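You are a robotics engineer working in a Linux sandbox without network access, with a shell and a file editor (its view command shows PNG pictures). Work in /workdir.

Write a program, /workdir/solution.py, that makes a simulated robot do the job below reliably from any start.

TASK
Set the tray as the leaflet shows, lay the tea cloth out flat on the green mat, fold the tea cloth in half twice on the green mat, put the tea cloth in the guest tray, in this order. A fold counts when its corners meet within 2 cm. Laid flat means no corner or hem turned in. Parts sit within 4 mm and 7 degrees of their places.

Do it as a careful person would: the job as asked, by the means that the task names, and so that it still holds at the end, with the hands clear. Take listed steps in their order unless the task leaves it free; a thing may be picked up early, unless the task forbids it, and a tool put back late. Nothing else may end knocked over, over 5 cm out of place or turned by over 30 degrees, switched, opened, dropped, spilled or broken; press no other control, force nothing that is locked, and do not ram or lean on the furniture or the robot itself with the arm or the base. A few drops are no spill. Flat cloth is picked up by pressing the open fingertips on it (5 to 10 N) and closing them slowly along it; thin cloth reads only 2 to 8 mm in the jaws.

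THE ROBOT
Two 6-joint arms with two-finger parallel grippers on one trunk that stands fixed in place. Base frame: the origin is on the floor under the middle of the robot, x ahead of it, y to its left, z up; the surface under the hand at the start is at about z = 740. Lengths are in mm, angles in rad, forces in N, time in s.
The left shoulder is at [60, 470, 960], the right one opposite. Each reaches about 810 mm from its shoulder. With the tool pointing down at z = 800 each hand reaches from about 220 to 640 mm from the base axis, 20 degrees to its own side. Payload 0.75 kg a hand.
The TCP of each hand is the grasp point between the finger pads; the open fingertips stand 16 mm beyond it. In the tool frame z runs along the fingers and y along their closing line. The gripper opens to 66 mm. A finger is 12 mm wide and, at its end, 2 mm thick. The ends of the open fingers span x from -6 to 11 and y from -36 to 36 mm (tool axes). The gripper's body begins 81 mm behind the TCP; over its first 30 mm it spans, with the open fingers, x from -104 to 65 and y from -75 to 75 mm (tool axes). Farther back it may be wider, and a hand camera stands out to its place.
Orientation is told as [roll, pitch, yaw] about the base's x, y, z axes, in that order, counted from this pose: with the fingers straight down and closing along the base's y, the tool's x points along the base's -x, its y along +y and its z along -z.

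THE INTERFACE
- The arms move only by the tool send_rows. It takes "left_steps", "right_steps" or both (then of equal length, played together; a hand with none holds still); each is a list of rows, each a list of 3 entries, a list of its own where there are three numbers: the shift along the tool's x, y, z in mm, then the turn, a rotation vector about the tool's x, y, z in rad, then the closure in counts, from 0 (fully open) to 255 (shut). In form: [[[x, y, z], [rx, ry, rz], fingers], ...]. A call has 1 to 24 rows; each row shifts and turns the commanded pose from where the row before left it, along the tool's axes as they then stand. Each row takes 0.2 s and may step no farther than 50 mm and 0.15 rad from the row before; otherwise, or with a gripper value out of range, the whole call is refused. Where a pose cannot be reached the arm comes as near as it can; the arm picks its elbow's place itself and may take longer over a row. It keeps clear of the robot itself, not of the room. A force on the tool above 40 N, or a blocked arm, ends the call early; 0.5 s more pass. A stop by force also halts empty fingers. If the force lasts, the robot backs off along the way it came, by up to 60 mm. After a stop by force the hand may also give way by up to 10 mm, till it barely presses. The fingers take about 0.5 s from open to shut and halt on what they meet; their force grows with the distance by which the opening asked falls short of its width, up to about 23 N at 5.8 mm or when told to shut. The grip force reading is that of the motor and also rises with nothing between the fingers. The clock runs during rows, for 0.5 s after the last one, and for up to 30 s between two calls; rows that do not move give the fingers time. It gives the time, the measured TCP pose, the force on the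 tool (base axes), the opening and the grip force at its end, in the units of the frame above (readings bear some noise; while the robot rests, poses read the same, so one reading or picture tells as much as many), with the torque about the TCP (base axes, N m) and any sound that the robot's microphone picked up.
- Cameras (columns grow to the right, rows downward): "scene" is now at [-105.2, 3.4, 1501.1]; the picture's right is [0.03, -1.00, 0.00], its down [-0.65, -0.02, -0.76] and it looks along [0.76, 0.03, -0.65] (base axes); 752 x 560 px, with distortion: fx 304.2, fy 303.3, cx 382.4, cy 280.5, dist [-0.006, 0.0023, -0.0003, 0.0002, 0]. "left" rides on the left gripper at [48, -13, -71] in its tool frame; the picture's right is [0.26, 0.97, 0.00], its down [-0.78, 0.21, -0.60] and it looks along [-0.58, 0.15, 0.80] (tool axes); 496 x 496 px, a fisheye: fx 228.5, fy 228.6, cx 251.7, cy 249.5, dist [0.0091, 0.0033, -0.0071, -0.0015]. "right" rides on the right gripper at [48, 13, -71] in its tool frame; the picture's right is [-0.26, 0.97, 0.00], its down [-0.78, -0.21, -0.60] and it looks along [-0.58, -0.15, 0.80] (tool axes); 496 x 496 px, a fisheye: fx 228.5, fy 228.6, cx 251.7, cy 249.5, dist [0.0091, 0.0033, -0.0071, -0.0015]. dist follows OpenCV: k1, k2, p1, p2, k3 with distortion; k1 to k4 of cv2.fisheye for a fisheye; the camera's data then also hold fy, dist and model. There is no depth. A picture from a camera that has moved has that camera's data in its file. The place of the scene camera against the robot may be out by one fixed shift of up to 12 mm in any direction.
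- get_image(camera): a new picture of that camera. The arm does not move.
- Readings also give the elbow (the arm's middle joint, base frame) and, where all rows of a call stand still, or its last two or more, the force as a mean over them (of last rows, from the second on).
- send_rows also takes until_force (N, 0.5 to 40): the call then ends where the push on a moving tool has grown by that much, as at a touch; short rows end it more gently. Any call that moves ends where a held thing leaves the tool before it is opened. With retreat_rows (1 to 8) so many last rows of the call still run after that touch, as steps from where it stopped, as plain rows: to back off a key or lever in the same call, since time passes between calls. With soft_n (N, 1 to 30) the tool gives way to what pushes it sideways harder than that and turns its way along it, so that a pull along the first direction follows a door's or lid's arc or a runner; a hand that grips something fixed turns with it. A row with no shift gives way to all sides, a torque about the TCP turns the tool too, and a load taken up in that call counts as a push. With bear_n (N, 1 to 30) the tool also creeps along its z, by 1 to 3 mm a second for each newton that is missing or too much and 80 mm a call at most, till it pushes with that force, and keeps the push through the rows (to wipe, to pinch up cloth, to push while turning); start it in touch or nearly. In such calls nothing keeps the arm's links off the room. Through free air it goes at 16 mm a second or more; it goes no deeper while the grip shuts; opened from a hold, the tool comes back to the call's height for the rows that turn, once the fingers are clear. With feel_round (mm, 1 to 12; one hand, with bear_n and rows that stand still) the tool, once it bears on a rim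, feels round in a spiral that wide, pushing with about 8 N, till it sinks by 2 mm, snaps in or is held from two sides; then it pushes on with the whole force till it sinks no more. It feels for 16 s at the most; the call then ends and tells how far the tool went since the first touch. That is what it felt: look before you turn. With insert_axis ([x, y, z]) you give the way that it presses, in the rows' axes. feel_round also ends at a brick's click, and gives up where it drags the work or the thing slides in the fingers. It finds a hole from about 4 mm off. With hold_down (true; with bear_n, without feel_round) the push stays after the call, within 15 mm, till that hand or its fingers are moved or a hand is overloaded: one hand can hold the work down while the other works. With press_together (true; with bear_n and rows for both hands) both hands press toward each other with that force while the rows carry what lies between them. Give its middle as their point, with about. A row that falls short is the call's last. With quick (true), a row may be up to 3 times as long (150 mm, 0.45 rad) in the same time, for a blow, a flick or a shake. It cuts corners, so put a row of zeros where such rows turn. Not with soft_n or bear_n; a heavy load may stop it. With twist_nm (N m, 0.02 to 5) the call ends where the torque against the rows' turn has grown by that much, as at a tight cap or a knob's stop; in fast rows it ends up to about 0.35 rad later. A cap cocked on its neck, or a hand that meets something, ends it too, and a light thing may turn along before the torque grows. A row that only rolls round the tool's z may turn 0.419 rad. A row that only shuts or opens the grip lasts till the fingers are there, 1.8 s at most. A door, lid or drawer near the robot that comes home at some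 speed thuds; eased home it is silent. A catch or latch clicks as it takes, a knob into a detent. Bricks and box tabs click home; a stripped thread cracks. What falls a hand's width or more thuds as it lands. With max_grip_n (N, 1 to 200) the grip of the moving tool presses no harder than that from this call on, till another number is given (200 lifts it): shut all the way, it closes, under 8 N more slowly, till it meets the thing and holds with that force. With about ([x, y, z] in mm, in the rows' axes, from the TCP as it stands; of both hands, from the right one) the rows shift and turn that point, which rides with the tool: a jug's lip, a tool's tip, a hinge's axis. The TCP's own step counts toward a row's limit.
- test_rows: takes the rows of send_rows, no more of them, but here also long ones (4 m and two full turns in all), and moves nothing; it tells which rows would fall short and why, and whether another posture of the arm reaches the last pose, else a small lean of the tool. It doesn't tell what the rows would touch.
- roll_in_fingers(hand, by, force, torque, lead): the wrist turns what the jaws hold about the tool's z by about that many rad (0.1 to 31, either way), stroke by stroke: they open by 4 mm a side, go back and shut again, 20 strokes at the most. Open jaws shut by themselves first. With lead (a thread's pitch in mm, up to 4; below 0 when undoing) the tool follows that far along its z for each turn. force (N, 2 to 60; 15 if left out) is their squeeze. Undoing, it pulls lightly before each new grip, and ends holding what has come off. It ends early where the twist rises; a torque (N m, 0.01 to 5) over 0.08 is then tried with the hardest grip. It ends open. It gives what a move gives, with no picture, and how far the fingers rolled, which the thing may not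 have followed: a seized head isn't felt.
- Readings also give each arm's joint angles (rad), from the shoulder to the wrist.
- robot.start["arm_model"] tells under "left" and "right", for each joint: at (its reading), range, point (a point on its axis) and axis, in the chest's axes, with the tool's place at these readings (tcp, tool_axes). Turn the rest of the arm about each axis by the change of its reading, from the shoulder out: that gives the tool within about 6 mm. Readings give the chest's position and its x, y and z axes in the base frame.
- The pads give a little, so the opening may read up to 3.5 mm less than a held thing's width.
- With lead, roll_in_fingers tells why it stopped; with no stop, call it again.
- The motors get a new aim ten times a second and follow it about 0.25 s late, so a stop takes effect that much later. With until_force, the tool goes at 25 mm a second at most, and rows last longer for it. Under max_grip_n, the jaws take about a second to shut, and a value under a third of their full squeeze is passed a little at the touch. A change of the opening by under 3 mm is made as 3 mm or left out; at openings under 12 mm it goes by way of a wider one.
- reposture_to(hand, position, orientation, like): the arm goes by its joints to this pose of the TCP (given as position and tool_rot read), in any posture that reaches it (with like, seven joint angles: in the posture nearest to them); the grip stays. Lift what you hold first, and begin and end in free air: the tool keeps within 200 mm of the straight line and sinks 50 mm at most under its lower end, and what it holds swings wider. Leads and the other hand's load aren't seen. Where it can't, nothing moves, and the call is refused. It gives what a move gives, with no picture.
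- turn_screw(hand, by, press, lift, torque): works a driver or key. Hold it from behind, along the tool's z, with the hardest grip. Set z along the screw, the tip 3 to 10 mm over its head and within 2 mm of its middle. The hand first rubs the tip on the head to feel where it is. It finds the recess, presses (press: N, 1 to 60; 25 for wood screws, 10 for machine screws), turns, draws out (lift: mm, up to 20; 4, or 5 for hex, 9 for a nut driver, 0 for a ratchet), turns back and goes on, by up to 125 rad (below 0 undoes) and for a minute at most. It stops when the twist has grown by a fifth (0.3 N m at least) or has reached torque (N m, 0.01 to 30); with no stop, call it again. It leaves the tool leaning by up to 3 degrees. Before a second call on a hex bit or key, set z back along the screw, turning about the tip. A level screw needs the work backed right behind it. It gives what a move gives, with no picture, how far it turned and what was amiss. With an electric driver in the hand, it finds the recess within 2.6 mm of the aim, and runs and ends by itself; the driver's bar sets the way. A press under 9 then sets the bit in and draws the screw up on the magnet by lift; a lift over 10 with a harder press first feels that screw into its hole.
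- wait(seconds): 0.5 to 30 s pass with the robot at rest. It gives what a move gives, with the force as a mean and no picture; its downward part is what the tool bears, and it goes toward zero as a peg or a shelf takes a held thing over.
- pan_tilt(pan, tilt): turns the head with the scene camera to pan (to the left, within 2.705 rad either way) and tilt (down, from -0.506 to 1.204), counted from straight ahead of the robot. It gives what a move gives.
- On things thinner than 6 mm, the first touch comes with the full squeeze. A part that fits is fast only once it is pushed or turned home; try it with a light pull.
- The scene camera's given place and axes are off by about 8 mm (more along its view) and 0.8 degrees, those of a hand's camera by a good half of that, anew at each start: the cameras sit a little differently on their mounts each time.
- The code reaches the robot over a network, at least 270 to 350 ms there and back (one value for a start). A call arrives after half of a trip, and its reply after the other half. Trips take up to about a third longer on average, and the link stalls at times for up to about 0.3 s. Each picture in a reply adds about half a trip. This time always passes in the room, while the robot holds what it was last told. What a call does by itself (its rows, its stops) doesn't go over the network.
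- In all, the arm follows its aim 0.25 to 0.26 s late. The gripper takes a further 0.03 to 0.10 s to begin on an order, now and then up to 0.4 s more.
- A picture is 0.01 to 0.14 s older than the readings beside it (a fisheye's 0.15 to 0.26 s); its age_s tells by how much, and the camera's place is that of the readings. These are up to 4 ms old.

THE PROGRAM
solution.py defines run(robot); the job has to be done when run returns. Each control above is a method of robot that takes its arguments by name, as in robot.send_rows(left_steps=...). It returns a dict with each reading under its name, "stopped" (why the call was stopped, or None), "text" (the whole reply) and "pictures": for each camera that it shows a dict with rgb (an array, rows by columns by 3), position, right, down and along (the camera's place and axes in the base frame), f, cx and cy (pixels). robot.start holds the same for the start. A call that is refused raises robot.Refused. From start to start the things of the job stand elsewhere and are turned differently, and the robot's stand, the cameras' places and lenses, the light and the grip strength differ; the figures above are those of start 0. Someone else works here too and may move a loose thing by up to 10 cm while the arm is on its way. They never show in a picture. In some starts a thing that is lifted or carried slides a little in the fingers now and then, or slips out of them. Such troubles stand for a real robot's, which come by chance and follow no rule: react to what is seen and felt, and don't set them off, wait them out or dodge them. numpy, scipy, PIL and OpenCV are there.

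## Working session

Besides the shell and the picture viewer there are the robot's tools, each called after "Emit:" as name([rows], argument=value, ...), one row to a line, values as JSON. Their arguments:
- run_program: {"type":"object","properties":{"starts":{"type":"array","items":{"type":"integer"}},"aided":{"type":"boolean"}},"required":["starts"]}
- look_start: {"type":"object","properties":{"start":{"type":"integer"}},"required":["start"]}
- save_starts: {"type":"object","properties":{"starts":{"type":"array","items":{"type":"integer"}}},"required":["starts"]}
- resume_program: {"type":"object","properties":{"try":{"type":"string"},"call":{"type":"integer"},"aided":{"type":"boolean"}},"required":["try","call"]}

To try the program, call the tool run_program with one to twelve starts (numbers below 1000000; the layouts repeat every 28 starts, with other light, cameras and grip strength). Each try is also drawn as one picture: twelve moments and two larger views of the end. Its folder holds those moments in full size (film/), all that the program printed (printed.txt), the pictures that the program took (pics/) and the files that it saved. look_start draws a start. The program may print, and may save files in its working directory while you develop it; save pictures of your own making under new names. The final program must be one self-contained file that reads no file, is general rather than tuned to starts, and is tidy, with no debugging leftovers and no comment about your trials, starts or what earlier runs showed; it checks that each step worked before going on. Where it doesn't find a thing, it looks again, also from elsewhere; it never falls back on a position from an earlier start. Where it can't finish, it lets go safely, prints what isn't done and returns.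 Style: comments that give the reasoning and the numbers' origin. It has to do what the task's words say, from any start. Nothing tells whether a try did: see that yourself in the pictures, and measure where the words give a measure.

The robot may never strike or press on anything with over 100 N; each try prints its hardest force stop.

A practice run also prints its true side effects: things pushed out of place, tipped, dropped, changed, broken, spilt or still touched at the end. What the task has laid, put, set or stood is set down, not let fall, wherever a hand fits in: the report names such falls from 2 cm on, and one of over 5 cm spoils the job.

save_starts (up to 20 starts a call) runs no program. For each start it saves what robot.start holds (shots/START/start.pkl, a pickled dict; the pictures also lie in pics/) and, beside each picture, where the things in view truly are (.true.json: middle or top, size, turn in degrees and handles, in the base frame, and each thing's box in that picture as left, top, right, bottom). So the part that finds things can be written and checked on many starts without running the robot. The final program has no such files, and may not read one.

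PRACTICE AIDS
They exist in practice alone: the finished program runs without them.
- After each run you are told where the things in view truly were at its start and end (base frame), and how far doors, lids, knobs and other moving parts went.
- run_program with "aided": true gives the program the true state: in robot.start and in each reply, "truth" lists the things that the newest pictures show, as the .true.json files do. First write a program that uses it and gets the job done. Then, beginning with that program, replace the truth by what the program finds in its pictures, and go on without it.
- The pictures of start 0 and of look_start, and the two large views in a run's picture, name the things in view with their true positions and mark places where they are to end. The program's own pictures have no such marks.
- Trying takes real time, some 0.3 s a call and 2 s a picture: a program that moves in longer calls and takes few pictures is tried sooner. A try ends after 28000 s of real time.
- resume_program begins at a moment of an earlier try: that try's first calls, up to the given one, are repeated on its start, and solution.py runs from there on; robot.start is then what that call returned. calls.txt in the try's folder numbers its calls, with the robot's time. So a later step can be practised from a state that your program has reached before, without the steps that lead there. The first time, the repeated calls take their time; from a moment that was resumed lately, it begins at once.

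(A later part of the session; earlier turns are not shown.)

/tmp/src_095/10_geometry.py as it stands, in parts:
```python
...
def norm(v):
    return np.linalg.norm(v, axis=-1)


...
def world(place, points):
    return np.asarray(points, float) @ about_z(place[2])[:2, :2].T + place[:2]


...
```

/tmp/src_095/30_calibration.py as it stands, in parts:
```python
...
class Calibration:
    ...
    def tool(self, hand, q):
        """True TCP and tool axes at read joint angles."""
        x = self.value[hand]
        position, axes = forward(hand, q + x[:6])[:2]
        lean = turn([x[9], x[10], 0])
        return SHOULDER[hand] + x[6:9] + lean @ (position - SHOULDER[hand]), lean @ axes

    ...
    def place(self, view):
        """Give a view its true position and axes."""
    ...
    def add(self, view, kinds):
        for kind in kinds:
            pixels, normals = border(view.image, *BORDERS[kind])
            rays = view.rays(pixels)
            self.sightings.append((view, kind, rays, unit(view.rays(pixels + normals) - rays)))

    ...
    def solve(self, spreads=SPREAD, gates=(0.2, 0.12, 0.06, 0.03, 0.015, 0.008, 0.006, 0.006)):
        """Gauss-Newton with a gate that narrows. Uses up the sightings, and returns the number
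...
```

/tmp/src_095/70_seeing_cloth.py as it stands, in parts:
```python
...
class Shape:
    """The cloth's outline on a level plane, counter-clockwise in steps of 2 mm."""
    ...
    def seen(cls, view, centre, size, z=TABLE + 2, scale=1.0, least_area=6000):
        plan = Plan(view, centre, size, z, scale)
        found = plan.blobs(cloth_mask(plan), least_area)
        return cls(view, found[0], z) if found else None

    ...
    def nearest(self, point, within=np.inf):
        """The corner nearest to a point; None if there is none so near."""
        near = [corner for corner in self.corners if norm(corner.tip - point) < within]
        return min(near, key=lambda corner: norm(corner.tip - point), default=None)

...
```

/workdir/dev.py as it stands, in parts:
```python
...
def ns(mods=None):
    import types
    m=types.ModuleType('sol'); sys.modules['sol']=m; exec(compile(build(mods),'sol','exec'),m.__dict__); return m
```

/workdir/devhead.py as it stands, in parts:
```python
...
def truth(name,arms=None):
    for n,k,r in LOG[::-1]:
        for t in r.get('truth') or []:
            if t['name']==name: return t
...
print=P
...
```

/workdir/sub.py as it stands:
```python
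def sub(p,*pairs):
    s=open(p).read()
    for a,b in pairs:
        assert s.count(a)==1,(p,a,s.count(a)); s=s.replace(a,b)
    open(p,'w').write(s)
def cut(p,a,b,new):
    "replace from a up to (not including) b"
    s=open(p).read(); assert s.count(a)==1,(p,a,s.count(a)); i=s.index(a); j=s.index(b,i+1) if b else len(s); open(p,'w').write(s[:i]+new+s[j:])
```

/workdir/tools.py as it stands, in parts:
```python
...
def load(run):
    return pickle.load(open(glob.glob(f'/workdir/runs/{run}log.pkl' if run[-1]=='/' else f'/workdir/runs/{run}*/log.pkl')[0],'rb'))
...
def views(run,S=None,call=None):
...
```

```bash
cd /workdir && cat src/30_calibration.py; cat src/20_pictures.py; cat tools.py | head -60; cat t16.py
```

```text
# ------------------------------------------------------------- calibration
# The readings are off by degrees, but in a steady way: each joint has an offset, each
# arm's foot and each camera a small shift. These are fitted at the start, together with
# the places of mat and tray, so that the edges of mat, tray and fingertips fall where
# the pictures show them. All later work is done in the frame that results.

MAT_SIZE = np.array([380.0, 400.0])
TRAY_SIZE = np.array([300.0, 206.0])
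TRAY_TOP = TABLE + 16.0
TRAY_FLOOR = TABLE + 6.0
COMPARTMENT = np.array([-47.0, 0.0])    # the middle of the cloth's place, in the tray's axes
COMPARTMENT_SIZE = 190.0
# A fingertip's outline in the tool frame, with y counted outward from its pad: the
# tip's two corners, a point up its back and one up its pad. Triangulated from hand
# pictures at several openings; the finger on the camera's side comes first.
FINGERTIP = np.array([
    [[8.43, 0.48, 17.97], [-1.24, 0.02, 16.33], [13.38, 12.06, -7.6], [-12.37, 3.21, -11.6]],
    [[8.45, 0.11, 16.77], [-1.44, -0.07, 16.35], [12.49, 14.37, -7.6], [-11.76, 2.85, -11.6]]])
TIP = np.array([3.5, 0.0, 16.5])    # the middle between the fingertips

# What is fitted, and how far (mm, rad) it is expected to lie from the given value.
ARM_SPREAD = np.r_[0.02, 0.02, 0.02, 0.05, 0.05, 0.06,     # joint offsets
                   5, 5, 4, 0.005, 0.005,                  # the foot's shift and lean
                   4, 4, 4, 0.005, 0.005, 0.005]           # the camera on its mount
SPREAD = {"left": ARM_SPREAD, "right": ARM_SPREAD, "scene": np.r_[9, 9, 9, 0.01, 0.01, 0.01],
          "mat": np.r_[40, 40, 0.1], "tray": np.r_[40, 40, 0.1]}
# The surfaces that meet at each kind of edge, and over how many pixels.
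BORDERS = {"mat": (is_mat, is_table, 4), "tray": (is_wood, is_table, 4), "fingers": (is_finger, is_lit, 3)}


class Calibration:
    def __init__(self, mat, tray):
        self.guess = {name: np.zeros(len(spread)) for name, spread in SPREAD.items()}
        self.guess.update(mat=np.array(mat, float), tray=np.array(tray, float))
        self.value = {name: guess.copy() for name, guess in self.guess.items()}
        self.sightings = []
        self.gain = {}

    def tool(self, hand, q):
        """True TCP and tool axes at read joint angles."""
        x = self.value[hand]
        position, axes = forward(hand, q + x[:6])[:2]
        lean = turn([x[9], x[10], 0])
        return SHOULDER[hand] + x[6:9] + lean @ (position - SHOULDER[hand]), lean @ axes

    def joints(self, hand, position, axes):
        """The joint readings at which the tool truly has this pose; None if out of reach."""
        x = self.value[hand]
        back = turn([x[9], x[10], 0]).T
        q = inverse(hand, SHOULDER[hand] + back @ (position - SHOULDER[hand] - x[6:9]), back @ axes)
        if q is None or (q - x[:6] < JOINT_LOW).any() or (q - x[:6] > JOINT_HIGH).any():
            return None
        return q - x[:6]

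    def mount(self, hand):
        x = self.value[hand]
        return MOUNT[hand][0] + x[11:14], turn(x[14:17]) @ MOUNT[hand][1]

    def place(self, view):
        """Give a view its true position and axes."""
        if view.name in HANDS:
            view.tcp, view.tool = self.tool(view.name, view.joints)
            shift, axes = self.mount(view.name)
            view.position, view.axes = view.tcp + view.tool @ shift, view.tool @ axes
        else:
            x = self.value["scene"]
            view.position, view.axes = view.given_position + x[:3], turn(x[3:]) @ view.given_axes
        return view

    def _edges(self, kind, view):
        """The model's edges as (from, to), each with its surface on the left as seen."""
        if kind == "fingers":
            lines = []
            for s in (1.0, -1.0):
                near, far, back, pad = (FINGERTIP[int(s == SIDE[view.name])] + [0, view.opening / 2, 0]) * [1, s, 1]
                lines += [np.array(line)[::int(s)] for line in ((back, near), (near, far), (far, pad))]
            return view.tcp + np.array(lines) @ view.tool.T
        corners = rectangle(self.value[kind], MAT_SIZE if kind == "mat" else TRAY_SIZE)
        lines = at(np.stack([corners, np.roll(corners, -1, 0)], 1), TABLE)
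        if kind == "mat":
            return lines[[0, 2, 3]]     # the leaflet may stand on the far edge
        facing = np.cross(lines[:, 1] - lines[:, 0], view.position - lines[:, 0])[:, 2] < 0
        lines[~facing, :, 2] = TRAY_TOP
        return lines

    def balance(self, views):
        """Take one camera's colour cast and exposure from the middle of the mat."""
        points = at(world(self.value["mat"], np.mgrid[-130:130:10, -130:130:10].reshape(2, -1).T), TABLE)
        colours = np.concatenate([view.colours(points) for view in views])
        green = (colours[:, 1] > 50) & (colours[:, 1] > colours[:, 0]) & (colours[:, 1] > colours[:, 2])
        if green.sum() > 100:
            gain = self.gain[views[0].name] = np.float32(MAT_COLOUR / np.median(colours[green], 0))
            for view in views:
                view.image *= gain

    def add(self, view, kinds):
        for kind in kinds:
            pixels, normals = border(view.image, *BORDERS[kind])
            rays = view.rays(pixels)
            self.sightings.append((view, kind, rays, unit(view.rays(pixels + normals) - rays)))

    def _match(self, sighting, gate):
        """The border points within gate (rad) of a model edge that runs their way, and which."""
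        view, kind, rays, normals = sighting
        lines = self._edges(kind, self.place(view)) - view.position
        planes = unit(np.cross(lines[:, 0], lines[:, 1]))
        seen = rays @ view.axes.T
        across = np.cross(planes[None], seen[:, None])
        span = lines[:, 1] - lines[:, 0]
        share = -(across * lines[:, 0]).sum(-1) / ((across * span).sum(-1) + 1e-12)
        ahead = ((lines[:, 0] + share[..., None] * span) * seen[:, None]).sum(-1) > 0
        margin = 0.12 if kind == "fingers" else 0.04
        fits = ahead & (abs(share - 0.5) < 0.5 - margin) & (normals @ view.axes.T @ planes.T > 0.85)
        miss = np.where(fits, abs(seen @ planes.T), np.inf)
        good = miss.min(1) < gate
        return view, kind, rays[good], miss.argmin(1)[good]

    def _misses(self, match):
        view, kind, rays, which = match
        lines = self._edges(kind, self.place(view)) - view.position
        return (rays @ view.axes.T * unit(np.cross(lines[:, 0], lines[:, 1]))[which]).sum(1)

    def solve(self, spreads=SPREAD, gates=(0.2, 0.12, 0.06, 0.03, 0.015, 0.008, 0.006, 0.006)):
        """Gauss-Newton with a gate that narrows. Uses up the sightings, and returns the number
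        of points that fit, by camera and kind."""
        first = dict(zip(spreads, np.cumsum([0] + [len(s) for s in spreads.values()])))
        spread = np.concatenate(list(spreads.values()))
        for gate in gates:
            # Other wood lies near the tray, so it is matched only once the mat has been.
            matches = [self._match(s, gate) for s in self.sightings if s[1] != "tray" or gate < 0.1]
            matches = [m for m in matches if len(m[3]) > 5]
            for _ in range(2):
                normal = np.eye(len(spread))
                slope = np.concatenate([self.value[n] - self.guess[n] for n in spreads]) / spread
                for match in matches:
                    miss = self._misses(match)
                    jacobian = np.zeros((len(miss), len(spread)))
                    for name in (match[0].name, match[1]):
                        for i, step in enumerate(spreads.get(name, ())):
                            self.value[name][i] += 1e-3 * step
                            jacobian[:, first[name] + i] = (self._misses(match) - miss) / 1e-3
                            self.value[name][i] -= 1e-3 * step
                    # Points along one edge share their errors: an edge counts as 10 points at most.
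                    counts = np.bincount(match[3])[match[3]]
                    weight = np.minimum(1, 10 / counts) / ((gate / 3) ** 2 + miss ** 2)
                    normal += jacobian.T @ (weight[:, None] * jacobian)
                    slope += jacobian.T @ (weight * miss)
                change = -np.linalg.solve(normal, slope) * spread
                for name in spreads:
                    self.value[name] += change[first[name]:first[name] + len(spreads[name])]
        fitted, self.sightings = {}, []
        for view, kind, rays, _ in matches:
            fitted[view.name, kind] = fitted.get((view.name, kind), 0) + len(rays)
        return fitted

    def follow_tray(self, view):
        """Fit the tray's place anew from one picture: it is loose, and its recesses leave little play."""
        tray = self.value["tray"]
        if view.name == "scene":
            rough = find_mat_and_tray(view)[1]      # good to 15 mm
            if rough is None or norm(rectangle(rough, TRAY_SIZE) - rectangle(tray, TRAY_SIZE)).max() < 22:
                return
            tray[:] = rough
        self.guess["tray"] = tray.copy()
        self.add(view, ["tray"])
        self.solve({"tray": np.r_[8, 8, 0.02]}, (0.06, 0.03, 0.015, 0.008))


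def box_of(outline):
    """Place (x, y, yaw within 45 degrees) and size of the smallest rectangle round an outline."""
    centre, size, angle = cv2.minAreaRect(np.asarray(outline, np.float32))
    yaw = wrap(np.radians(angle), np.pi / 2)
    swapped = abs(wrap(np.radians(angle) - yaw, np.pi)) > 1
    return np.r_[centre, yaw], np.array(size[::-1] if swapped else size)


def find_mat_and_tray(scene):
    """Rough places of mat and tray in a scene picture; None for what is not there."""
    plan = Plan(scene, (500, 0), (700, 1500), TABLE, 3.0)
    mat = tray = None
    for outline in plan.blobs(opened(is_mat(plan.image), 5), 0.5 * MAT_SIZE.prod())[:1]:
        mat, size = box_of(outline)
        mat[:2] = world(mat, (MAT_SIZE - size) / 2)     # measured from the near right corner
    least = 0.25
    for outline in plan.blobs(opened(is_wood(plan.image), 5), 0.6 * TRAY_SIZE.prod()):
        place, size = box_of(outline)
        if size[1] > size[0]:
            place[2], size = wrap(place[2] + np.pi / 2, np.pi), size[::-1]
        misfit = abs(np.log(size / TRAY_SIZE)).max()
        if misfit < least:
            tray, least = place, misfit
    return mat, tray


# ---------------------------------------------------------------- pictures

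def sample(image, pixels):
    """Image values at any array of (column, row) positions; zero outside."""
    pixels = np.asarray(pixels, np.float32)
    flat = pixels.reshape(-1, 2)
    padded = np.concatenate([flat, np.zeros((-len(flat) % 500 or 500, 2), np.float32)]).reshape(-1, 500, 2)
    values = cv2.remap(image, padded[..., 0], padded[..., 1], cv2.INTER_LINEAR)
    return values.reshape(-1, *image.shape[2:])[:len(flat)].reshape(*pixels.shape[:-1], *image.shape[2:])


class View:
    """A picture with its lens. position and axes begin as the robot gives them and
    are then replaced by the calibrated ones."""

    def __init__(self, name, shot):
        self.name = name
        self.image = cv2.GaussianBlur(np.asarray(shot["rgb"], np.float32), (0, 0), 0.7)
        self.position = self.given_position = np.array(shot["position"], float)
        axes = np.stack([shot["right"], shot["down"], shot["along"]], 1)
        self.axes = self.given_axes = turn(turn_of(axes))
        self.centre = np.array([shot["cx"], shot["cy"]])
        self.focal = np.array([shot["f"], shot.get("fy", shot["f"])])
        self.fisheye = shot.get("model") == "fisheye"
        self.k = np.array(shot.get("dist", np.zeros(5)), float)
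        if name in HANDS:
            shift, mount = MOUNT[name]
            tool = self.axes @ mount.T
            self.joints = inverse(name, self.position - tool @ shift, tool)

    def _stretch(self, t):
        """Radial factor of the lens at angle (fisheye) or tangent t."""
        k, t2 = self.k, t * t
        if self.fisheye:
            return 1 + t2 * (k[0] + t2 * (k[1] + t2 * (k[2] + t2 * k[3])))
        return 1 + t2 * (k[0] + t2 * (k[1] + t2 * k[4]))

    def project(self, points):
        p = (np.asarray(points, float) - self.position) @ self.axes
        r = norm(p[..., :2]) + 1e-9
        t = np.minimum(np.arctan2(r, p[..., 2]), 1.4)
        t = t if self.fisheye else np.minimum(np.tan(t), 2.5)
        return self.centre + self.focal * p[..., :2] * (t * self._stretch(t) / r)[..., None]

    def rays(self, pixels):
        """Unit rays through pixels, in the camera's axes."""
        p = (np.asarray(pixels, float) - self.centre) / self.focal
        r = norm(p) + 1e-9
        t = r
        for _ in range(5):
            t = r / self._stretch(t)
        t = t if self.fisheye else np.arctan(t)
        return at(p * (np.sin(t) / r)[..., None], np.cos(t))

    def on_plane(self, pixels, z):
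        rays = self.rays(pixels) @ self.axes.T
        return self.position + rays * ((z - self.position[2]) / np.minimum(rays[..., 2], -1e-3))[..., None]

    def colours(self, points):
        return sample(self.image, self.project(points))


class Plan:
    """A view redrawn from straight above on the level plane z; rows run along x."""

    def __init__(self, view, centre, size, z, scale):
        self.scale = scale
        self.origin = np.asarray(centre, float)[:2] - np.asarray(size) / 2
        rows, columns = (np.broadcast_to(size, 2) / scale).astype(int)
        self.grid = self.origin + scale * np.moveaxis(np.mgrid[:rows, :columns], 0, -1)
        self.image = view.colours(at(self.grid, z))

    def blobs(self, mask, least_area):
        """Outlines (mm) of the mask's patches of at least that many mm2, largest first."""
        found = cv2.findContours(mask.astype(np.uint8), cv2.RETR_EXTERNAL, cv2.CHAIN_APPROX_NONE)[0]
        found = [c for c in found if cv2.contourArea(c) * self.scale ** 2 >= least_area]
        found.sort(key=cv2.contourArea, reverse=True)
        return [self.origin + self.scale * c[:, 0, ::-1] for c in found]


def area(outline):
    return cv2.contourArea(np.asarray(outline, np.float32))


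def opened(mask, size):
    kernel = cv2.getStructuringElement(cv2.MORPH_ELLIPSE, (size, size))
    return cv2.morphologyEx(mask.astype(np.uint8), cv2.MORPH_OPEN, kernel) > 0


def closed(mask, size):
    kernel = cv2.getStructuringElement(cv2.MORPH_ELLIPSE, (size, size))
    return cv2.morphologyEx(mask.astype(np.uint8), cv2.MORPH_CLOSE, kernel) > 0


# Surfaces are told apart by a = log(G/R) and b = log(B/G), which shadows and exposure
# leave alone. Their usual (a, b): mat (0.17, -0.40), table (-0.11, -0.30), wood (-0.40,
# -0.70), cloth (0.15, 0.30). The limits lie between these and allow for colour casts.

MAT_COLOUR = np.array([89.0, 106.0, 70.0])      # each camera's gains make the mat look so


def chroma(image):
    logs = np.log(image + 3.0)
    return logs[..., 1] - logs[..., 0], logs[..., 2] - logs[..., 1]


def is_mat(image):
    a, b = chroma(image)
    return (a > 0.06) & (a < 0.3) & (b < -0.22) & (image[..., 1] > 30)


def is_table(image):
    a, b = chroma(image)
    return (a < -0.02) & (a > -0.21) & (b < -0.15) & (b > -0.46) & (image[..., 0] > 70)


def is_wood(image):
    a, b = chroma(image)
    return (a < -0.24) & (b < -0.42) & (image[..., 0] > 45)


def is_blue(image):
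    return (chroma(image)[1] > 0.06) & (image[..., 2] > image[..., 0] + 7)


def is_pale(image, limit=-0.25):
    """Less yellow than table, mat and wood: paper, china, the cloth's stripes and sheen."""
    return (chroma(image)[1] > limit) & (image.max(-1) > 45)


def is_bamboo(image):
    a, b = chroma(image)
    return (a < -0.1) & (a > -0.6) & (b < -0.52) & (image[..., 0] > 45)


def is_finger(image):
    return image.max(-1) < 42


def is_lit(image):
    return image.max(-1) > 60


def border(image, inside, outside, gap=4):
    """Sub-pixel points where one kind of surface gives way to another, with outward normals."""
    found = cv2.findContours(opened(inside(image), 3).astype(np.uint8), cv2.RETR_LIST, cv2.CHAIN_APPROX_NONE)[0]
    found = [c[:, 0].astype(float) for c in found if len(c) > 60]
    if not found:
        return np.zeros((0, 2)), np.zeros((0, 2))
    points = np.concatenate([c[::2] for c in found])
    along = np.concatenate([(np.roll(c, -4, 0) - np.roll(c, 4, 0))[::2] for c in found])
    normals = unit(along[:, ::-1] * [-1, 1])
    steps = np.arange(-gap, gap + 1.01, 0.5)
    cuts = sample(image, points[:, None] + steps[:, None] * normals[:, None])
    clean = inside(cuts[:, :2]).all(1) & outside(cuts[:, -2:]).all(1)
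    points, normals, cuts = points[clean], normals[clean], cuts[clean]
    change = cuts[:, -1] - cuts[:, 0]
    share = np.einsum("nsk,nk->ns", cuts - cuts[:, :1], change) / (change ** 2).sum(1)[:, None]
    offsets = steps[-1] - 0.5 * (np.clip(share, 0, 1).sum(1) - 0.5)
    return points + offsets[:, None] * normals, normals

import numpy as np, cv2, pickle, glob, json
from PIL import Image
def load(run):
    return pickle.load(open(glob.glob(f'/workdir/runs/{run}log.pkl' if run[-1]=='/' else f'/workdir/runs/{run}*/log.pkl')[0],'rb'))
def project(c,P):
    P=np.asarray(P,float)-c['position']
    x,y,z=P@c['right'],P@c['down'],P@c['along']; k=c['dist']
    if c['model']=='fisheye':
        r=np.hypot(x,y)+1e-9; t=np.arctan2(r,z); t2=t*t
        s=t*(1+t2*(k[0]+t2*(k[1]+t2*(k[2]+t2*k[3]))))/r; u,v=x*s,y*s
    else:
        a,b=x/z,y/z; r2=a*a+b*b; s=1+r2*(k[0]+r2*(k[1]+r2*k[4]))
        u=a*s+2*k[2]*a*b+k[3]*(r2+2*a*a); v=b*s+k[2]*(r2+2*b*b)+2*k[3]*a*b
    return np.stack([c['cx']+c['f']*u,c['cy']+c['fy']*v],-1)
def plane(c,o,ex,ey,w,h,interp=cv2.INTER_CUBIC):
    i,j=np.meshgrid(np.arange(w)-w/2,np.arange(h)-h/2)
    uv=project(c,np.array(o)+i[...,None]*np.array(ex)+j[...,None]*np.array(ey)).astype(np.float32)
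    return cv2.remap(c['rgb'],uv[...,0],uv[...,1],interp)
def lookat(c,P,span=100,n=400):
    d=np.array(P)-c['position']; d/=np.linalg.norm(d); ex=np.cross(d,[0,0,1.]); ex/=np.linalg.norm(ex); ey=np.cross(d,ex)
    return plane(c,P,ex*span/n,ey*span/n,n,n)
def sheet(ims,cols,name):
    h=max(i.shape[0] for i in ims); w=max(i.shape[1] for i in ims); rows=-(-len(ims)//cols)
    W=np.zeros((rows*h,cols*w,3),np.uint8)
    for k,i in enumerate(ims):
        if i.ndim==2: i=np.dstack([i]*3)
        W[k//cols*h:k//cols*h+i.shape[0],k%cols*w:k%cols*w+i.shape[1]]=i
    Image.fromarray(W).save('/workdir/v/'+name+'.png')
def pics(run,cams=None,first=0,cols=4,name='a',scale=1.0,gamma=1.0):
    L=load(run); ims=[]; idx=[]
    for i,(n,k,r) in enumerate(L):
        if i>=first and n=='get_image' and (cams is None or k['camera'] in cams):
            im=r['pictures'][k['camera']]['rgb']
            if k['camera']=='scene': im=im[32:528,128:624]
            im=(255*(im/255.)**gamma).astype(np.uint8)
            im=cv2.resize(im,None,fx=scale,fy=scale,interpolation=cv2.INTER_AREA); cv2.putText(im,str(i),(5,20),0,.6,(255,255,0),2); ims.append(im); idx.append(i)
    sheet(ims,cols,name); return idx
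def views(run,S=None,call=None):
    "calibrated Views of a run: {index:View}, calibration"
    import dev
    S=S or dev.ns(); d=glob.glob(f'/workdir/runs/{run}'+'*'*(run[-1]!='/'))[0]; sn=pickle.load(open(d+'/snap.pkl','rb'))
    v=pickle.loads(sn[call or max(sn)])[1]; c=S.Calibration(v['mat'],v['tray']); c.value=v; out={}; op={'left':66,'right':66}
    for i,(n,k,r) in enumerate(load(run)):
        for h in op: op[h]=r.get(h+'_grip_width',op[h])
        if n=='get_image':
            w=S.View(k['camera'],r['pictures'][k['camera']]); w.opening=op.get(k['camera']); w.truth={t['name']:t for t in r.get('truth') or []}; out[i]=c.place(w)
    gain=pickle.loads(sn[call or max(sn)])[2].get('gain')
    if gain:
        for w in out.values(): w.image*=gain[w.name]
    else:
        for n in ('scene','left','right'):
            vs=[w for w in out.values() if w.name==n]
            if vs: c.balance(vs)
    return out,c,S
def up(im,g=.8): return (255*(np.clip(im,0,255)/255.)**g).astype(np.uint8)[::-1,::-1].copy()
def plans(run,size=160,scale=.4,cols=4,z=742,first=0,marks=True,cams=('left','right')):
    V,c,S=views(run); L=load(run); ims=[]; C=None
    for i,v in V.items():
        t=v.truth
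        if 'green mat' in t: m=t['green mat']['top'][:2]
"t16.py run starts: measure offline on logged pictures"
import sys; from tools import *
import dev
S=dev.ns(); exec(sys.argv[3] if len(sys.argv)>3 else ''); np.set_printoptions(precision=1,suppress=True,linewidth=200)
byname={p.name:p for p in S.PARTS}
import os
for s in sys.argv[2].split(','):
    run=f'{sys.argv[1]}_start{s}/'; V,c,_=views(run,S); L=load(run); m=[w.truth['green mat']['top'] for w in V.values() if 'green mat' in w.truth][0]; n=0
    for i,v in V.items():
        if 'guess' not in L[i][1]: continue
        part=byname[L[i][1]['survey']]; t=v.truth[part.name]; C=np.array(t['centre'],float); C[:2]=S.world(c.value['mat'],C[:2]-m[:2]); C[2]-=part.height/2
        n+=1
        if n>9: break
        o=[]
        for loose in (False,True):
            r=part.measure(v,C+[6,-5,3*loose],loose); o+=['None' if r is None else '%s %.0f'%(r[0]-C,np.degrees(r[1])),part.inliers]
        print(s,i,part.name[-6:],C,t['tilt'],*o,sep=' | ')
```

```bash
cd /workdir && python3 - <<'E'
from sub import *
sub('src/30_calibration.py',('''    def follow_tray(self, view):''','''    def touch_up(self, view):
        """Fit a hand anew to the mat's edges in one picture: its errors change a little with its posture."""
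        self.guess[view.name] = self.value[view.name].copy()
        self.add(view, ["mat"])
        self.solve({view.name: np.r_[0.004, 0.004, 0.004, 0.015, 0.015, 0.015, 2, 2, 2, [1e-4] * 8]}, (0.03, 0.015, 0.008, 0.006))
        return self.place(view)

    def follow_tray(self, view):'''))
E
cat > t40.py <<'E'
import sys,time; from tools import *
import dev
S=dev.ns(); np.set_printoptions(precision=1,suppress=True,linewidth=200)
import pickle
for run in sys.argv[1:]:
    run,_,rng=run.partition(':'); V,c,_=views(run+'/',S); L=load(run+'/'); lo=int(rng or 0)
    m=[w.truth['green mat']['top'] for w in V.values() if 'green mat' in w.truth][0]
    for h in ('left','right'):
        i=min(i for i,v in V.items() if v.name==h and i>=lo); v=V[i]
        C=np.array(v.truth['tea cloth']['own_corners'],float); C=S.world(c.value['mat'],C[:,:2]-m[:2])
        o=[]
        for k in (0,1):
            if k: t=time.time(); v=c.touch_up(v)
            tip=v.tcp+v.tool@S.TIP; ends=C[np.argsort(S.norm(C-tip[:2]))[:2]]; ends=ends[np.argsort(ends[:,0])]
            sh=S.Shape.seen(v,ends.mean(0),420.,scale=.7); tips=np.array([sh.nearest(e,25).tip for e in ends])
            o+=['tip',tip,'corner err',(tips-ends)[:,0],'mid-tip %.1f'%(tips.mean(0)-tip[:2])[0],'true-tip %.1f'%(ends.mean(0)-tip[:2])[0],'roll %.2f'%np.degrees(v.tool[2,1]),'|']
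        print(run,h,*o,'%.1fs'%(time.time()-t))
E
python3 t40.py 096_start14 097_start14 098_start14 099_start14 085_start9:97 085_start18:122 085_start21:112 085_start26:109; for r in 096 098; do python3 tr.py $r 87 | head -8; done
```

```text
096_start14 left tip [450.9  83.8 863.4] corner err [-4.8 -0.4] mid-tip -3.9 true-tip -1.3 roll 0.39 | tip [451.1  83.6 863.8] corner err [-4.8 -0.1] mid-tip -3.9 true-tip -1.5 roll 0.42 | 0.1s
096_start14 right tip [ 457.9 -180.1  863.1] corner err [-4.3 -0.9] mid-tip -5.9 true-tip -3.3 roll -0.56 | tip [ 457.9 -180.1  862.9] corner err [-3.3 -0.5] mid-tip -5.3 true-tip -3.3 roll -0.58 | 0.1s
097_start14 left tip [451.6  84.7 863.6] corner err [-4.7  0.5] mid-tip -4.1 true-tip -2.0 roll 0.22 | tip [451.5  84.1 863.9] corner err [-5.2 -0.1] mid-tip -4.6 true-tip -1.9 roll 0.23 | 0.1s
097_start14 right tip [ 457.5 -180.   862.9] corner err [-4.  -1.2] mid-tip -5.6 true-tip -3.0 roll -0.50 | tip [ 457.7 -180.   862.8] corner err [-3.7 -1.1] mid-tip -5.5 true-tip -3.1 roll -0.52 | 0.1s
098_start14 left tip [451.2  84.3 864. ] corner err [-4.8  0.2] mid-tip -3.9 true-tip -1.6 roll 0.29 | tip [451.2  83.7 864.2] corner err [-4.9 -0.2] mid-tip -4.2 true-tip -1.6 roll 0.30 | 0.1s
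098_start14 right tip [ 458.1 -180.1  862.7] corner err [-4.5 -1.2] mid-tip -6.4 true-tip -3.5 roll -0.50 | tip [ 458.3 -180.1  862.6] corner err [-3.4 -0.6] mid-tip -5.7 true-tip -3.7 roll -0.52 | 0.1s
099_start14 left tip [450.5  84.1 863.3] corner err [ 0.3 -0.7] mid-tip -1.0 true-tip -0.9 roll 0.25 | tip [450.8  83.6 863.6] corner err [-0.1 -0. ] mid-tip -1.2 true-tip -1.2 roll 0.31 | 0.1s
099_start14 right tip [ 457.8 -180.5  862.2] corner err [-4.5 -1.4] mid-tip -6.2 true-tip -3.2 roll -0.45 | tip [ 457.9 -180.3  862.2] corner err [-3.4 -0.9] mid-tip -5.5 true-tip -3.3 roll -0.47 | 0.1s
085_start9 left tip [460.7 141.7 862.3] corner err [-1.9  0.2] mid-tip -4.0 true-tip -3.1 roll 0.46 | tip [460.7 141.4 862.3] corner err [-1.6  0.1] mid-tip -3.8 true-tip -3.1 roll 0.47 | 0.1s
085_start9 right tip [ 454.4 -127.5  861.9] corner err [-4.1  1.5] mid-tip -3.5 true-tip -2.2 roll -0.46 | tip [ 454.6 -127.6  861.8] corner err [-4.   2.5] mid-tip -3.2 true-tip -2.4 roll -0.51 | 0.1s
085_start18 left tip [459.2 150.2 862.4] corner err [0.1 4. ] mid-tip -0.3 true-tip -2.4 roll 0.40 | tip [459.6 149.8 862.5] corner err [0.5 4.4] mid-tip -0.3 true-tip -2.8 roll 0.36 | 0.1s
085_start18 right tip [ 470.2 -111.7  862.9] corner err [-5.8 -0.2] mid-tip -4.2 true-tip -1.2 roll -0.56 | tip [ 470.5 -112.   862.7] corner err [-5.4 -0. ] mid-tip -4.2 true-tip -1.5 roll -0.55 | 0.1s
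085_start21 left tip [456.2  80.9 863.2] corner err [ 1.3 -1.6] mid-tip 4.0 true-tip 4.2 roll 0.42 | tip [456.3  80.  863. ] corner err [ 1.3 -1.3] mid-tip 4.0 true-tip 4.1 roll 0.47 | 0.1s
085_start21 right tip [ 453.5 -185.9  864.8] corner err [-5.4  1.8] mid-tip -5.5 true-tip -3.7 roll -0.77 | tip [ 454.2 -186.   864.5] corner err [-3.8  2.2] mid-tip -5.2 true-tip -4.4 roll -0.76 | 0.1s
085_start26 left tip [452.1  95.5 862.1] corner err [0.7 1.8] mid-tip -2.0 true-tip -3.3 roll 0.71 | tip [452.4  94.9 862. ] corner err [1. 2.] mid-tip -2.0 true-tip -3.5 roll 0.67 | 0.1s
085_start26 right tip [ 459.2 -167.4  862.3] corner err [-1.   0.9] mid-tip 2.5 true-tip 2.5 roll -0.10 | tip [ 459.5 -167.9  862.3] corner err [-0.5  1.4] mid-tip 2.7 true-tip 2.2 roll -0.14 | 0.1s
87 start  [[301, 99, 741], [310, -199, 741], [601, -196, 744], [601, 100, 743]] [298, 296, 300, 291]
96 send_rows  [[319, 103, 741], [326, -198, 741], [590, -196, 744], [582, 105, 743]] [301, 301, 263, 264]
97 send_rows  [[319, 103, 741], [327, -198, 741], [590, -196, 744], [582, 105, 743]] [301, 301, 263, 263]
98 send_rows  [[317, 103, 741], [325, -197, 741], [587, -195, 744], [580, 106, 743]] [300, 301, 263, 262]
99 send_rows  [[410, 69, 780], [497, -217, 777], [499, -220, 775], [431, 67, 788]] [298, 294, 21, 3]
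100 send_rows  [[336, -68, 789], [582, -237, 781], [590, -238, 780], [350, -65, 786]] [298, 295, 14, 8]
101 send_rows  [[313, -235, 804], [611, -226, 782], [620, -221, 782], [324, -219, 793]] [298, 296, 19, 10]
102 send_rows  [[313, -238, 804], [611, -226, 782], [620, -221, 783], [324, -219, 794]] [298, 296, 21, 10]
87 start  [[301, 99, 741], [310, -199, 741], [601, -196, 744], [601, 100, 743]] [298, 296, 300, 291]
95 send_rows  [[302, 100, 741], [310, -199, 741], [601, -196, 744], [601, 100, 743]] [299, 296, 299, 291]
96 send_rows  [[324, 105, 741], [328, -197, 741], [591, -198, 744], [585, 103, 743]] [302, 301, 261, 263]
97 send_rows  [[327, 106, 741], [329, -196, 741], [591, -198, 744], [587, 103, 743]] [302, 301, 260, 262]
98 send_rows  [[328, 107, 741], [326, -194, 741], [587, -199, 744], [589, 102, 743]] [301, 301, 261, 261]
99 send_rows  [[463, 111, 793], [456, -187, 770], [461, -203, 770], [472, 93, 766]] [298, 296, 20, 16]
100 send_rows  [[293, 114, 810], [306, -183, 783], [310, -199, 779], [333, 87, 780]] [297, 286, 48, 16]
101 send_rows  [[294, 114, 810], [306, -183, 783], [310, -199, 779], [331, 88, 779]] [297, 287, 45, 16]
```

```bash
cd /workdir && python3 - <<'E'
from sub import *
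cut('src/30_calibration.py','    def touch_up(self, view):','    def follow_tray','')
E
cat src/70_seeing_cloth.py; cat src/82_spreading.py
```

```text
# -------------------------------------------------------- seeing the cloth

CLOTH = 300.0                       # the side of the square tea cloth
STRIPES = np.array([1, 3, 5]) / 6   # where its white stripes meet two of its hems


def cloth_mask(plan):
    """The blue parts and the stripes and sheen between them."""
    blue = opened(is_blue(plan.image), 3)
    beside = cv2.distanceTransform(np.uint8(~blue), cv2.DIST_L2, 3) < 7 / plan.scale
    return opened(closed(closed(blue, int(11 / plan.scale) | 1) | (beside & is_pale(plan.image, -0.17)), int(9 / plan.scale) | 1), 3)


class Corner:
    """A tip of an outline: where it is, its angle, and which way the cloth lies from it."""

    def __init__(self, outline, index):
        self.index, self.point = index, outline[index]
        arms = [outline[(index + s * np.arange(4, 17)) % len(outline)] for s in (-1, 1)]
        self.back, self.ahead = (unit(arm[-5:].mean(0) - arm[:5].mean(0)) for arm in arms)
        self.angle = (bearing(self.back) - bearing(self.ahead)) % (2 * np.pi)
        self.inward = heading(bearing(self.ahead) + self.angle / 2)
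        # Blur rounds a tip off, and a turned-in tip is missing altogether: the gap between
        # the outline and the point where its two edges would meet tells which.
        a, b = (arm.mean(0) for arm in arms)
        along = np.linalg.lstsq(np.stack([self.back, -self.ahead], 1), b - a, rcond=None)[0][0]
        self.tip = a + along * self.back
        self.blunt = norm(outline - self.tip).min()
        if self.blunt > 6:
            self.tip = self.point


class Shape:
    """The cloth's outline on a level plane, counter-clockwise in steps of 2 mm."""
    STEP = 2.0

    def __init__(self, view, outline, z):
        self.view, self.z = view, z
        if cv2.contourArea(np.float32(outline), oriented=True) < 0:
            outline = outline[::-1]
        outline = sum(np.roll(outline, k, 0) for k in range(-2, 3)) / 5
        ring = np.concatenate([outline, outline[:1]])
        run = np.r_[0, np.cumsum(norm(np.diff(ring, axis=0)))]
        self.outline = np.stack([np.interp(np.arange(0, run[-1], self.STEP), run, c) for c in ring.T], 1)
        self.area = area(self.outline)
        self.place, self.size = box_of(self.outline)
        back, ahead = (np.roll(self.outline, k, 0) - self.outline for k in (11, -11))
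        angle = (bearing(back) - bearing(ahead)) % (2 * np.pi)
        sharpest = angle <= np.min([np.roll(angle, k) for k in range(-10, 11)], 0)
        self.corners = [Corner(self.outline, i) for i in np.flatnonzero(sharpest & (angle < 2.45))]
        for corner in self.corners:
            self._judge(corner)

    @classmethod
    def seen(cls, view, centre, size, z=TABLE + 2, scale=1.0, least_area=6000):
        plan = Plan(view, centre, size, z, scale)
        found = plan.blobs(cloth_mask(plan), least_area)
        return cls(view, found[0], z) if found else None

    def depth(self, points):
        """How far inside the outline points lie; negative outside."""
        ring = np.float32(self.outline)
        points = np.asarray(points, float)
        found = [cv2.pointPolygonTest(ring, tuple(p), True) for p in points.reshape(-1, 2)]
        return np.reshape(found, points.shape[:-1])

    def edge(self, first, second):
        """The outline from one corner on to another."""
        count = (second.index - first.index) % len(self.outline)
        return np.roll(self.outline, -first.index, 0)[:count + 1]

    def _stripes(self, corner, way):
        """How far from a corner white stripes meet the outline, going on (1) or back (-1)."""
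        steps = np.arange(9, 50)
        rim = self.outline[(corner.index + way * steps) % len(self.outline)]
        along = unit(np.roll(self.outline, -4, 0) - np.roll(self.outline, 4, 0))
        inward = left_of(along[(corner.index + way * steps) % len(self.outline)])
        red = np.mean([self.view.colours(at(rim + depth * inward, self.z))[:, 0] for depth in (10, 13, 16)], 0)
        # A stripe gives back about three times the red of the blue ground; sheen up to 1.5 times.
        peaks = (red > 1.6 * np.percentile(red, 40)) & (red >= np.roll(red, 1)) & (red >= np.roll(red, -1))
        return norm(rim[peaks] - corner.tip)

    def _judge(self, corner):
        """At a real corner a stripe meets one of the two hems a sixth of the side away, and none
        meets the other. striped says which (1 ahead, -1 back); it is 0 at the end of a fold."""
        corner.striped = 0
        if 0.9 < corner.angle < 2.0:
            ahead, back = self._stripes(corner, 1), self._stripes(corner, -1)
            for way, these, others in ((1, ahead, back), (-1, back, ahead)):
                if len(these) and (abs(these - STRIPES[0] * CLOTH) < 13).all() and not (others < 75).any():
                    corner.striped = way

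    def hem(self, first, second):
        """Whether the outline from one corner to the next could be one whole hem."""
        length = self.STEP * (len(self.edge(first, second)) - 1)
        return 0.8 * CLOTH < length < 1.1 * CLOTH and norm(first.tip - second.tip) > 0.85 * length

    def nearest(self, point, within=np.inf):
        """The corner nearest to a point; None if there is none so near."""
        near = [corner for corner in self.corners if norm(corner.tip - point) < within]
        return min(near, key=lambda corner: norm(corner.tip - point), default=None)

    def outmost(self, way, point, within):
        """The outline's farthest point along `way` among those near point."""
        near = self.outline[norm(self.outline - point) < within]
        if not len(near):
            raise Trouble("the tea cloth is not where it should be")
        return near[np.argmax(near @ way)]

    def inside(self, point, way, depth):
        """The spot on the line through point along `way` where it has entered the cloth by depth."""
        line = point + np.arange(-40.0, 60.0)[:, None] * way
        return line[np.argmax(self.depth(line) > 0)] + depth * way

    def chords(self, across):
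        """Cuts through the outline along `across`, clear of its two sides: their ends, (n, 2, 2)."""
        s, t = self.outline @ across, self.outline @ left_of(across)
        stations = np.linspace(t.min() + 30, t.max() - 30, 12)
        ends = np.array([[s[near].min(), s[near].max()] for near in abs(t - stations[:, None]) < self.STEP])
        return ends[..., None] * across + stations[:, None, None] * left_of(across)

    def square(self):
        """The four corners, counter-clockwise from the near right, if the cloth lies open with
        no more than ripples in it; else None."""
        corners = [self.nearest(point, 60) for point in rectangle(self.place, self.size)]
        if all(corners) and self.area > 0.75 * CLOTH ** 2 and all(
                first.angle < 2.0 and self.hem(first, second) for first, second in zip(corners, corners[1:] + corners)):
            return corners
        return None


def square_place(tips):
    """The place (x, y, yaw) of the square that fits four tips best."""
    centre, model = tips.mean(0), rectangle(np.zeros(3), (1, 1))
    return np.r_[centre, np.arctan2((left_of(model) * (tips - centre)).sum(), (model * (tips - centre)).sum())]


class Spreading(ClothHands):
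    """Gets the cloth out of its basket and flat on the mat. Each round looks at how it lies
    and does the one thing that helps most."""
    nudged = False

    def spread(self, held=()):
        """Returns the flat cloth's outline. held are spots at which it was last held."""
        tried, strokes, lack = [], 0, np.inf
        for _ in range(36):
            shape = self.survey()
            corners = shape.square()
            on_basket = (self.room.beside("basket", shape.outline) < 8).mean()
            try:
                if on_basket < 0.3 and self.make_room(shape):
                    continue
                if corners:
                    before, lack = lack, self.lack_of(shape, corners)
                    # Strokes take out ripples. If they no longer help, only ripples may be left.
                    strokes += 1 if lack < 0.8 * before else 2
                    if lack > 1 and strokes < 10 and self.smooth(shape, corners):
                        continue
                    if lack < 1.6:
                        return shape
                strokes, lack = 0, np.inf
                pair = None if on_basket > 0.3 else self.best_pair(shape, tried, held, hems_only=on_basket > 0.03)
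                if pair:
                    held = self.hang_and_lay(*pair)
                elif on_basket > 0.85:
                    self.out_of_basket(shape, tried)
                else:
                    self.draw_out(shape, tried, on_basket > 0.03)
            except Trouble as trouble:
                self.recover(trouble)
        raise Trouble("the tea cloth would not lie flat")

    def recover(self, trouble):
        """After a slip or a stop: set down what is still held, and free the hands."""
        print("trying again:", trouble)
        poses = {hand: self.arms.pose(hand) for hand in HANDS if self.arms.holds(hand)}
        if len(poses) == 2 or any(point[2] > TABLE + 60 for point, _ in poses.values()):
            with suppress(Trouble):
                self.set_down(poses)
        with suppress(Trouble):
            self.let_go(HANDS)

    def set_down(self, poses):
        """Lower what the hands hold as far as there is room, drawing it toward the mat's middle."""
        middle = np.mean([point for point, _ in poses.values()], 0)
        aside = np.array([self.mat[0] - 60, np.mean(self.free_width())]) - middle[:2]
        for height in np.arange(TABLE + 14, middle[2], 15.0):
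            for share in (1.0, 0.5, 0.0):
                low = {hand: self.arms.swung(hand, at(point[:2] + share * aside, height),
                                             tool_axes(yaw_of(axes), CORNER_TILT), most=0.8)
                       for hand, (point, axes) in poses.items()}
                if all(self.fits(hand, pose, 32.0) for hand, pose in low.items()):
                    with suppress(Crowded):
                        return self.arms.move(low, 14)

    @staticmethod
    def repeats(tried, points):
        """How often these spots have been tried already."""
        return sum(np.shape(old) == np.shape(points) and norm(old - points).max() < 20 for old in tried)

    # ---- onto the mat

    def out_of_basket(self, shape, tried):
        """Draw the cloth onto the mat by the smoother of its two corners on that side."""
        hand = "left"
        over = self.arms.reaching(hand, at(shape.place[:2], BASKET_FLOOR + 5))
        shape = over and self.close_up({hand: over}, 190.0, 340.0)[hand]
        if shape is None:
            raise Trouble("the tea cloth was not found in its basket")
        options = []
        box = rectangle(shape.place, shape.size)
        for corner, before, after in zip(box, np.roll(box, 1, 0), np.roll(box, -1, 0)):
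            inward = unit(unit(before - corner) + unit(after - corner))
            spot = corner + 57 * inward
            # Blue hardly tells the stripes from the ground, so its changes are the shadows of folds.
            patch = corner + 45 * inward + np.mgrid[-12:13:2, -12:13:2].reshape(2, -1).T
            rough = np.log(shape.view.colours(at(patch, shape.z))[:, 2] + 5).std()
            # Facing outward, the hand can tilt toward the mat later.
            pose = at(spot, BASKET_FLOOR), tool_axes(bearing(-inward))
            if self.arms.reaches(hand, pose):
                options.append((rough + (inward[1] < 0) + 2 * self.repeats(tried, spot), pose, inward))
        if not options:
            raise Trouble("the basket is out of reach")
        _, pose, inward = min(options, key=lambda option: option[0])
        tried.append(pose[0][:2])
        if self.pinch({hand: pose}, WIDE_GRIP - 4, lift=45.0):
            raise Trouble("the tea cloth could not be pinched in its basket")
        self.drag(hand, self.mat[:2] + [-20, -20], inward)

    def make_room(self, shape):
        """An empty basket that stands on the mat, and leaves the hands no room beside the cloth,
        is nudged aside from within: once, and by 35 mm only. Returns whether it was."""
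        if self.nudged or np.ptp(self.free_width()) > CLOTH + 65:
            return False
        place = self.room.things["basket"][0]
        way = left_of(heading(wrap(place[2], np.pi / 2)))
        line = place[:2] + np.arange(150.0)[:, None] * way
        # Wall and finger together take up 15 mm.
        touch = line[np.argmax(self.room.beside("basket", line) > 0)] - 15 * way
        start, end = (self.arms.reaching("left", at(touch + ahead * way, TABLE + 16), 0.0) for ahead in (-25, 35))
        if not start or not end or shape.depth(start[0][:2]) > -15:
            return False
        self.nudged = True
        self.come_over({"left": (start[0] + 50 * UP, start[1])}, 0.0)
        self.arms.move({"left": [start, end, (end[0] - at(12 * way, 0.0), end[1])]}, 6)
        self.back_off(["left"])
        return True

    def drag(self, hand, goal, inward):
        """Draw a held corner to goal, or as far as the hand reaches, with the cloth trailing."""
        point, axes = self.arms.pose(hand)
        way = goal - point[:2]
        axes = tool_axes(yaw_of(axes) + np.clip(wrap(bearing(-way) - bearing(inward)), -1.2, 1.2))
        for share in np.arange(1, 0.1, -0.05):
            end = point[:2] + share * way
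            path = [self.arms.swung(hand, at(xy, z), axes)
                    for xy, z in ((end - 0.3 * share * way, max(point[2], TABLE + 15)), (end, TABLE + 12))]
            if all(path) and self.touching(hand, end, yaw_of(axes), 50.0):
                self.arms.move({hand: path}, 12)
                return self.unpinch([hand], 50.0)
        raise Trouble("there is no room to draw the tea cloth out")

    def draw_out(self, shape, tried, from_basket):
        """Draw the cloth by one corner: away from the basket, or else toward the mat's far or near side."""
        options = []
        for corner in shape.corners:
            if from_basket:
                goal = self.mat[:2] + [40, -165]
            else:
                goal = np.array([self.mat[0] + 150 * np.sign(self.mat[0] - shape.place[0]), np.mean(self.free_width())])
            for hand in HANDS:
                for pose in self.corner_poses(hand, shape, corner)[:1]:
                    behind = (shape.place[:2] - corner.tip) @ unit(goal - shape.place[:2])
                    cost = behind + 40 * corner.angle + 0.3 * norm(goal - SHOULDER[hand][:2])
                    options.append((cost + 100 * self.repeats(tried, corner.tip), hand, corner, pose, goal))
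        if not options:
            raise Trouble("no corner of the tea cloth is within reach")
        _, hand, corner, pose, goal = min(options, key=lambda option: option[0])
        tried.append(corner.tip)
        self.pinch_corners({hand: corner}, {hand: pose})
        self.drag(hand, goal, corner.inward)

    # ---- opening it by its own weight

    def best_pair(self, shape, tried, held, hems_only):
        """The two corners most likely to be the ends of one hem, by hand; the pinches there;
        whether the cloth then trails away from the robot; and whether a hem was seen."""
        options = []
        for first in shape.corners:
            for second in shape.corners:
                line = first.tip - second.tip
                # Going counter-clockwise from first to second, the bulk of the cloth lies to the left.
                if norm(line) < 140 or (shape.outline.mean(0) - first.tip) @ left_of(line) > 0:
                    continue
                hem = shape.hem(first, second)
                # The weights are log odds, fitted to pictures of crumpled cloth with known corners.
                merit = sum(0.8 * abs(c.striped) + 1.6 * (c.angle < 1.75) - 0.7 * (c.angle > 2) for c in (first, second))
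                merit += 0.7 * hem - max(norm(line) - CLOTH, 0) / 20
                # On a cloth that lies nearly open, a short side ends in a tuck: that has to hang free.
                merit -= max(CLOTH - 10 - norm(line), 0) / (12 if shape.area > 0.72 * CLOTH ** 2 else 100)
                merit -= max(Shape.STEP * len(shape.edge(first, second)) - CLOTH - 20, 0) / 17
                # Weight opens only the folds that run across the hang, so the next hem is another.
                merit -= 2.5 * all(any(norm(c.tip - spot) < 75 for spot in held) for c in (first, second))
                merit -= 1.5 * self.repeats(tried, np.array([first.tip, second.tip]))
                for away in (True, False):
                    across = unit(line)[1] * (1 if away else -1)
                    if across > -0.3 and (hem or not hems_only):
                        options.append((merit + 0.5 * away + 0.2 * across, first, second, away, hem))
        for _, first, second, away, hem in sorted(options, key=lambda option: -option[0])[:12]:
            corners = dict(zip(HANDS, (first, second) if away else (second, first)))
            lefts, rights = (self.corner_poses(hand, shape, corners[hand]) for hand in HANDS)
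            for i, j in sorted(np.ndindex(len(lefts), len(rights)), key=sum):
                poses = {"left": lefts[i], "right": rights[j]}
                if hands_apart([lefts[i], rights[j]]) > 15 \
                        and self.hanging_route(Pair(self.arms, self.room, poses, upright=True), away, hem):
                    tried.append(np.array([first.tip, second.tip]))
                    return corners, poses, away, hem
        return None

    def hanging_route(self, pair, away, hem, squared=1.0):
        """The stations up into the air and those down onto the mat, or None if out of reach.
        squared is the share of the turn that would bring the hem in line with the mat. The cloth
        is laid the way round that it was picked up; otherwise the held hem tucks in."""
        low, high = self.free_width()
        y = np.clip(0.0, *sorted([min(low + 185, (low + high) / 2), max(high - 185, (low + high) / 2)]))
        turned = squared * wrap(np.pi / 2 - pair.start[3])
        # The pinches sit 27 mm from the hem and gather 40 mm more; an unknown hold may hang longer.
        length = CLOTH - 67 if hem else CLOTH - 30
        middle, way = np.array([self.mat[0], y]), heading(pair.start[3] + turned - np.pi / 2) * (1 if away else -1)
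        end = pair.station(middle - 130 * way, TABLE + 12, turned)
        for ahead in np.arange(190.0, 90.0, -15.0):
            start = pair.station(middle + ahead * way, TABLE + length + 60, turned)
            up = rising(pair.start, np.r_[(start[:2] + end[:2]) / 2, start[2:]])
            down = np.r_[[start], laying(start, end, length)]
            clear = self.room.beside("leaflet", start[:2] + np.array([[0, -150], [0, 150]])).min() > 15
            if clear and pair.paths(np.r_[up, down]):
                return up, down
        return None

    def hang_and_lay(self, corners, poses, away, hem):
        """Lift the cloth by two corners, so that it falls open, and lay it down again. Returns where they lie."""
        insets = self.pinch_corners(corners, poses)
        pair = Pair(self.arms, self.room, {hand: self.arms.pose(hand) for hand in HANDS}, upright=True)
        route = next(filter(None, (self.hanging_route(pair, away, hem, squared) for squared in (1.0, 0.8, 0.6))), None)
        if route is None:
            raise Trouble("the tea cloth can't be lifted from where it is held")
        up, down = route
        pair.go(up, STEADY)
        # Each pinch has gathered the hem as far as its inner fingertip.
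        taut = CLOTH - (sum(insets.values()) + CORNER_GRIP) / np.sqrt(2) if hem else 340.0
        for span in np.arange(taut, pair.start[4] + 5, -15.0):
            if pair.paths([np.r_[station[:4], span] for station in np.r_[up[-1:], down]]):
                pair.go([np.r_[up[-1, :4], span]], 5, until_force=7.0)
                down[:, 4] = np.clip(norm(self.arms.pose("left")[0] - self.arms.pose("right")[0]), pair.start[4], span)
                break
        pair.go(down[:2], 14)
        self.arms.grip(HANDS, [0] * 4)      # the swinging dies away
        pair.go(down[2:], 12)
        spots = [self.arms.pose(hand)[0][:2] for hand in HANDS]
        self.unpinch(HANDS, 50.0)
        return spots

    # ---- smoothing

    def goal_of(self, tips):
        """The place nearest to the present one at which the whole square is on the mat."""
        place = square_place(tips)
        low, high = self.free_width()
        most = np.clip((high - low - CLOTH - 16) / CLOTH, 0.0, 0.12)
        yaw = self.mat[2] + np.clip(place[2] - self.mat[2], -most, most)
        half = CLOTH / 2 * (1 + abs(yaw - self.mat[2])) + 14
        room = max(MAT_SIZE[0] / 2 - half, 0), max((high - low) / 2 - half, 0)
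        middle = np.array([self.mat[0], (low + high) / 2])
        return np.r_[middle + np.clip(place[:2] - middle, np.negative(room), room), yaw]

    def lack_of(self, shape, corners):
        """Below 1 if the cloth lies flat on the mat. Flat, the outline measures 97 % of the
        square, and its tips come within 8 mm of the square's; a turned-in hem takes 7 % or more."""
        tips = np.array([corner.tip for corner in corners])
        askew = norm(tips - rectangle(square_place(tips), (CLOTH, CLOTH))).max()
        astray = norm(rectangle(square_place(tips), (CLOTH, CLOTH)) - rectangle(self.goal_of(tips), (CLOTH, CLOTH))).max()
        blunt = max(corner.blunt for corner in corners)
        return max(askew / 8, astray / 11, (0.975 - shape.area / CLOTH ** 2) / 0.025, (blunt - 4) / 5)

    def smooth(self, shape, corners):
        """Stroke two spots on the outline outward to where they belong. Returns whether that could be done."""
        tips = np.array([corner.tip for corner in corners])
        goal = self.goal_of(tips)
        shift = goal[:2] - tips.mean(0)
        outward = unit(rectangle(goal, (1, 1)) - goal[:2])
        ways = rectangle(goal, (CLOTH, CLOTH)) - tips
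        # Cloth can be pulled but not pushed, and the soft joints give 4 mm.
        ways += outward * (4 + np.maximum(-(ways * outward).sum(1, keepdims=True), 0))
        starts = np.array([shape.inside(tip, -way, 20.0) for tip, way in zip(tips, outward)])
        options = []
        for left, right in ((3, 1), (2, 0), (3, 0), (2, 1)):
            diagonal = abs(left - right) == 2
            merit = norm(ways[[left, right]]).sum() * (1 if diagonal else 0.7)
            options.append((merit, {"left": (starts[left], ways[left]), "right": (starts[right], ways[right])}))
        for across in heading(square_place(tips)[2] + np.array([0, np.pi / 2])):
            # A ripple that runs out at two sides draws them in; it is pulled out where that shows most.
            ends = min(shape.chords(across), key=lambda ends: norm(ends[1] - ends[0]))
            lack = CLOTH - 3 - norm(ends[1] - ends[0])
            pulls = [(end - 20 * s * across, s * (lack / 2 + 4) * across) for end, s in zip(ends, (-1, 1))]
            options += [(lack + 4, dict(zip(HANDS, order))) for order in (pulls[::-1], pulls)]
        if norm(shift) > 20:
            # It has to move as a whole: by the middle of the hem that goes ahead.
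            middles = (tips + np.roll(tips, -1, 0)) / 2
            middle = middles[np.argmax(middles @ shift)]
            start = shape.inside(middle, unit(tips.mean(0) - middle), 20.0)
            options += [(3 * norm(shift) + SIDE[hand] * start[1] / 100, {hand: (start, 1.1 * shift)}) for hand in HANDS]
        return any(self.stroke({hand: [start, start + way] for hand, (start, way) in strokes.items()})
                   for _, strokes in sorted(options, key=lambda option: -option[0]))
```

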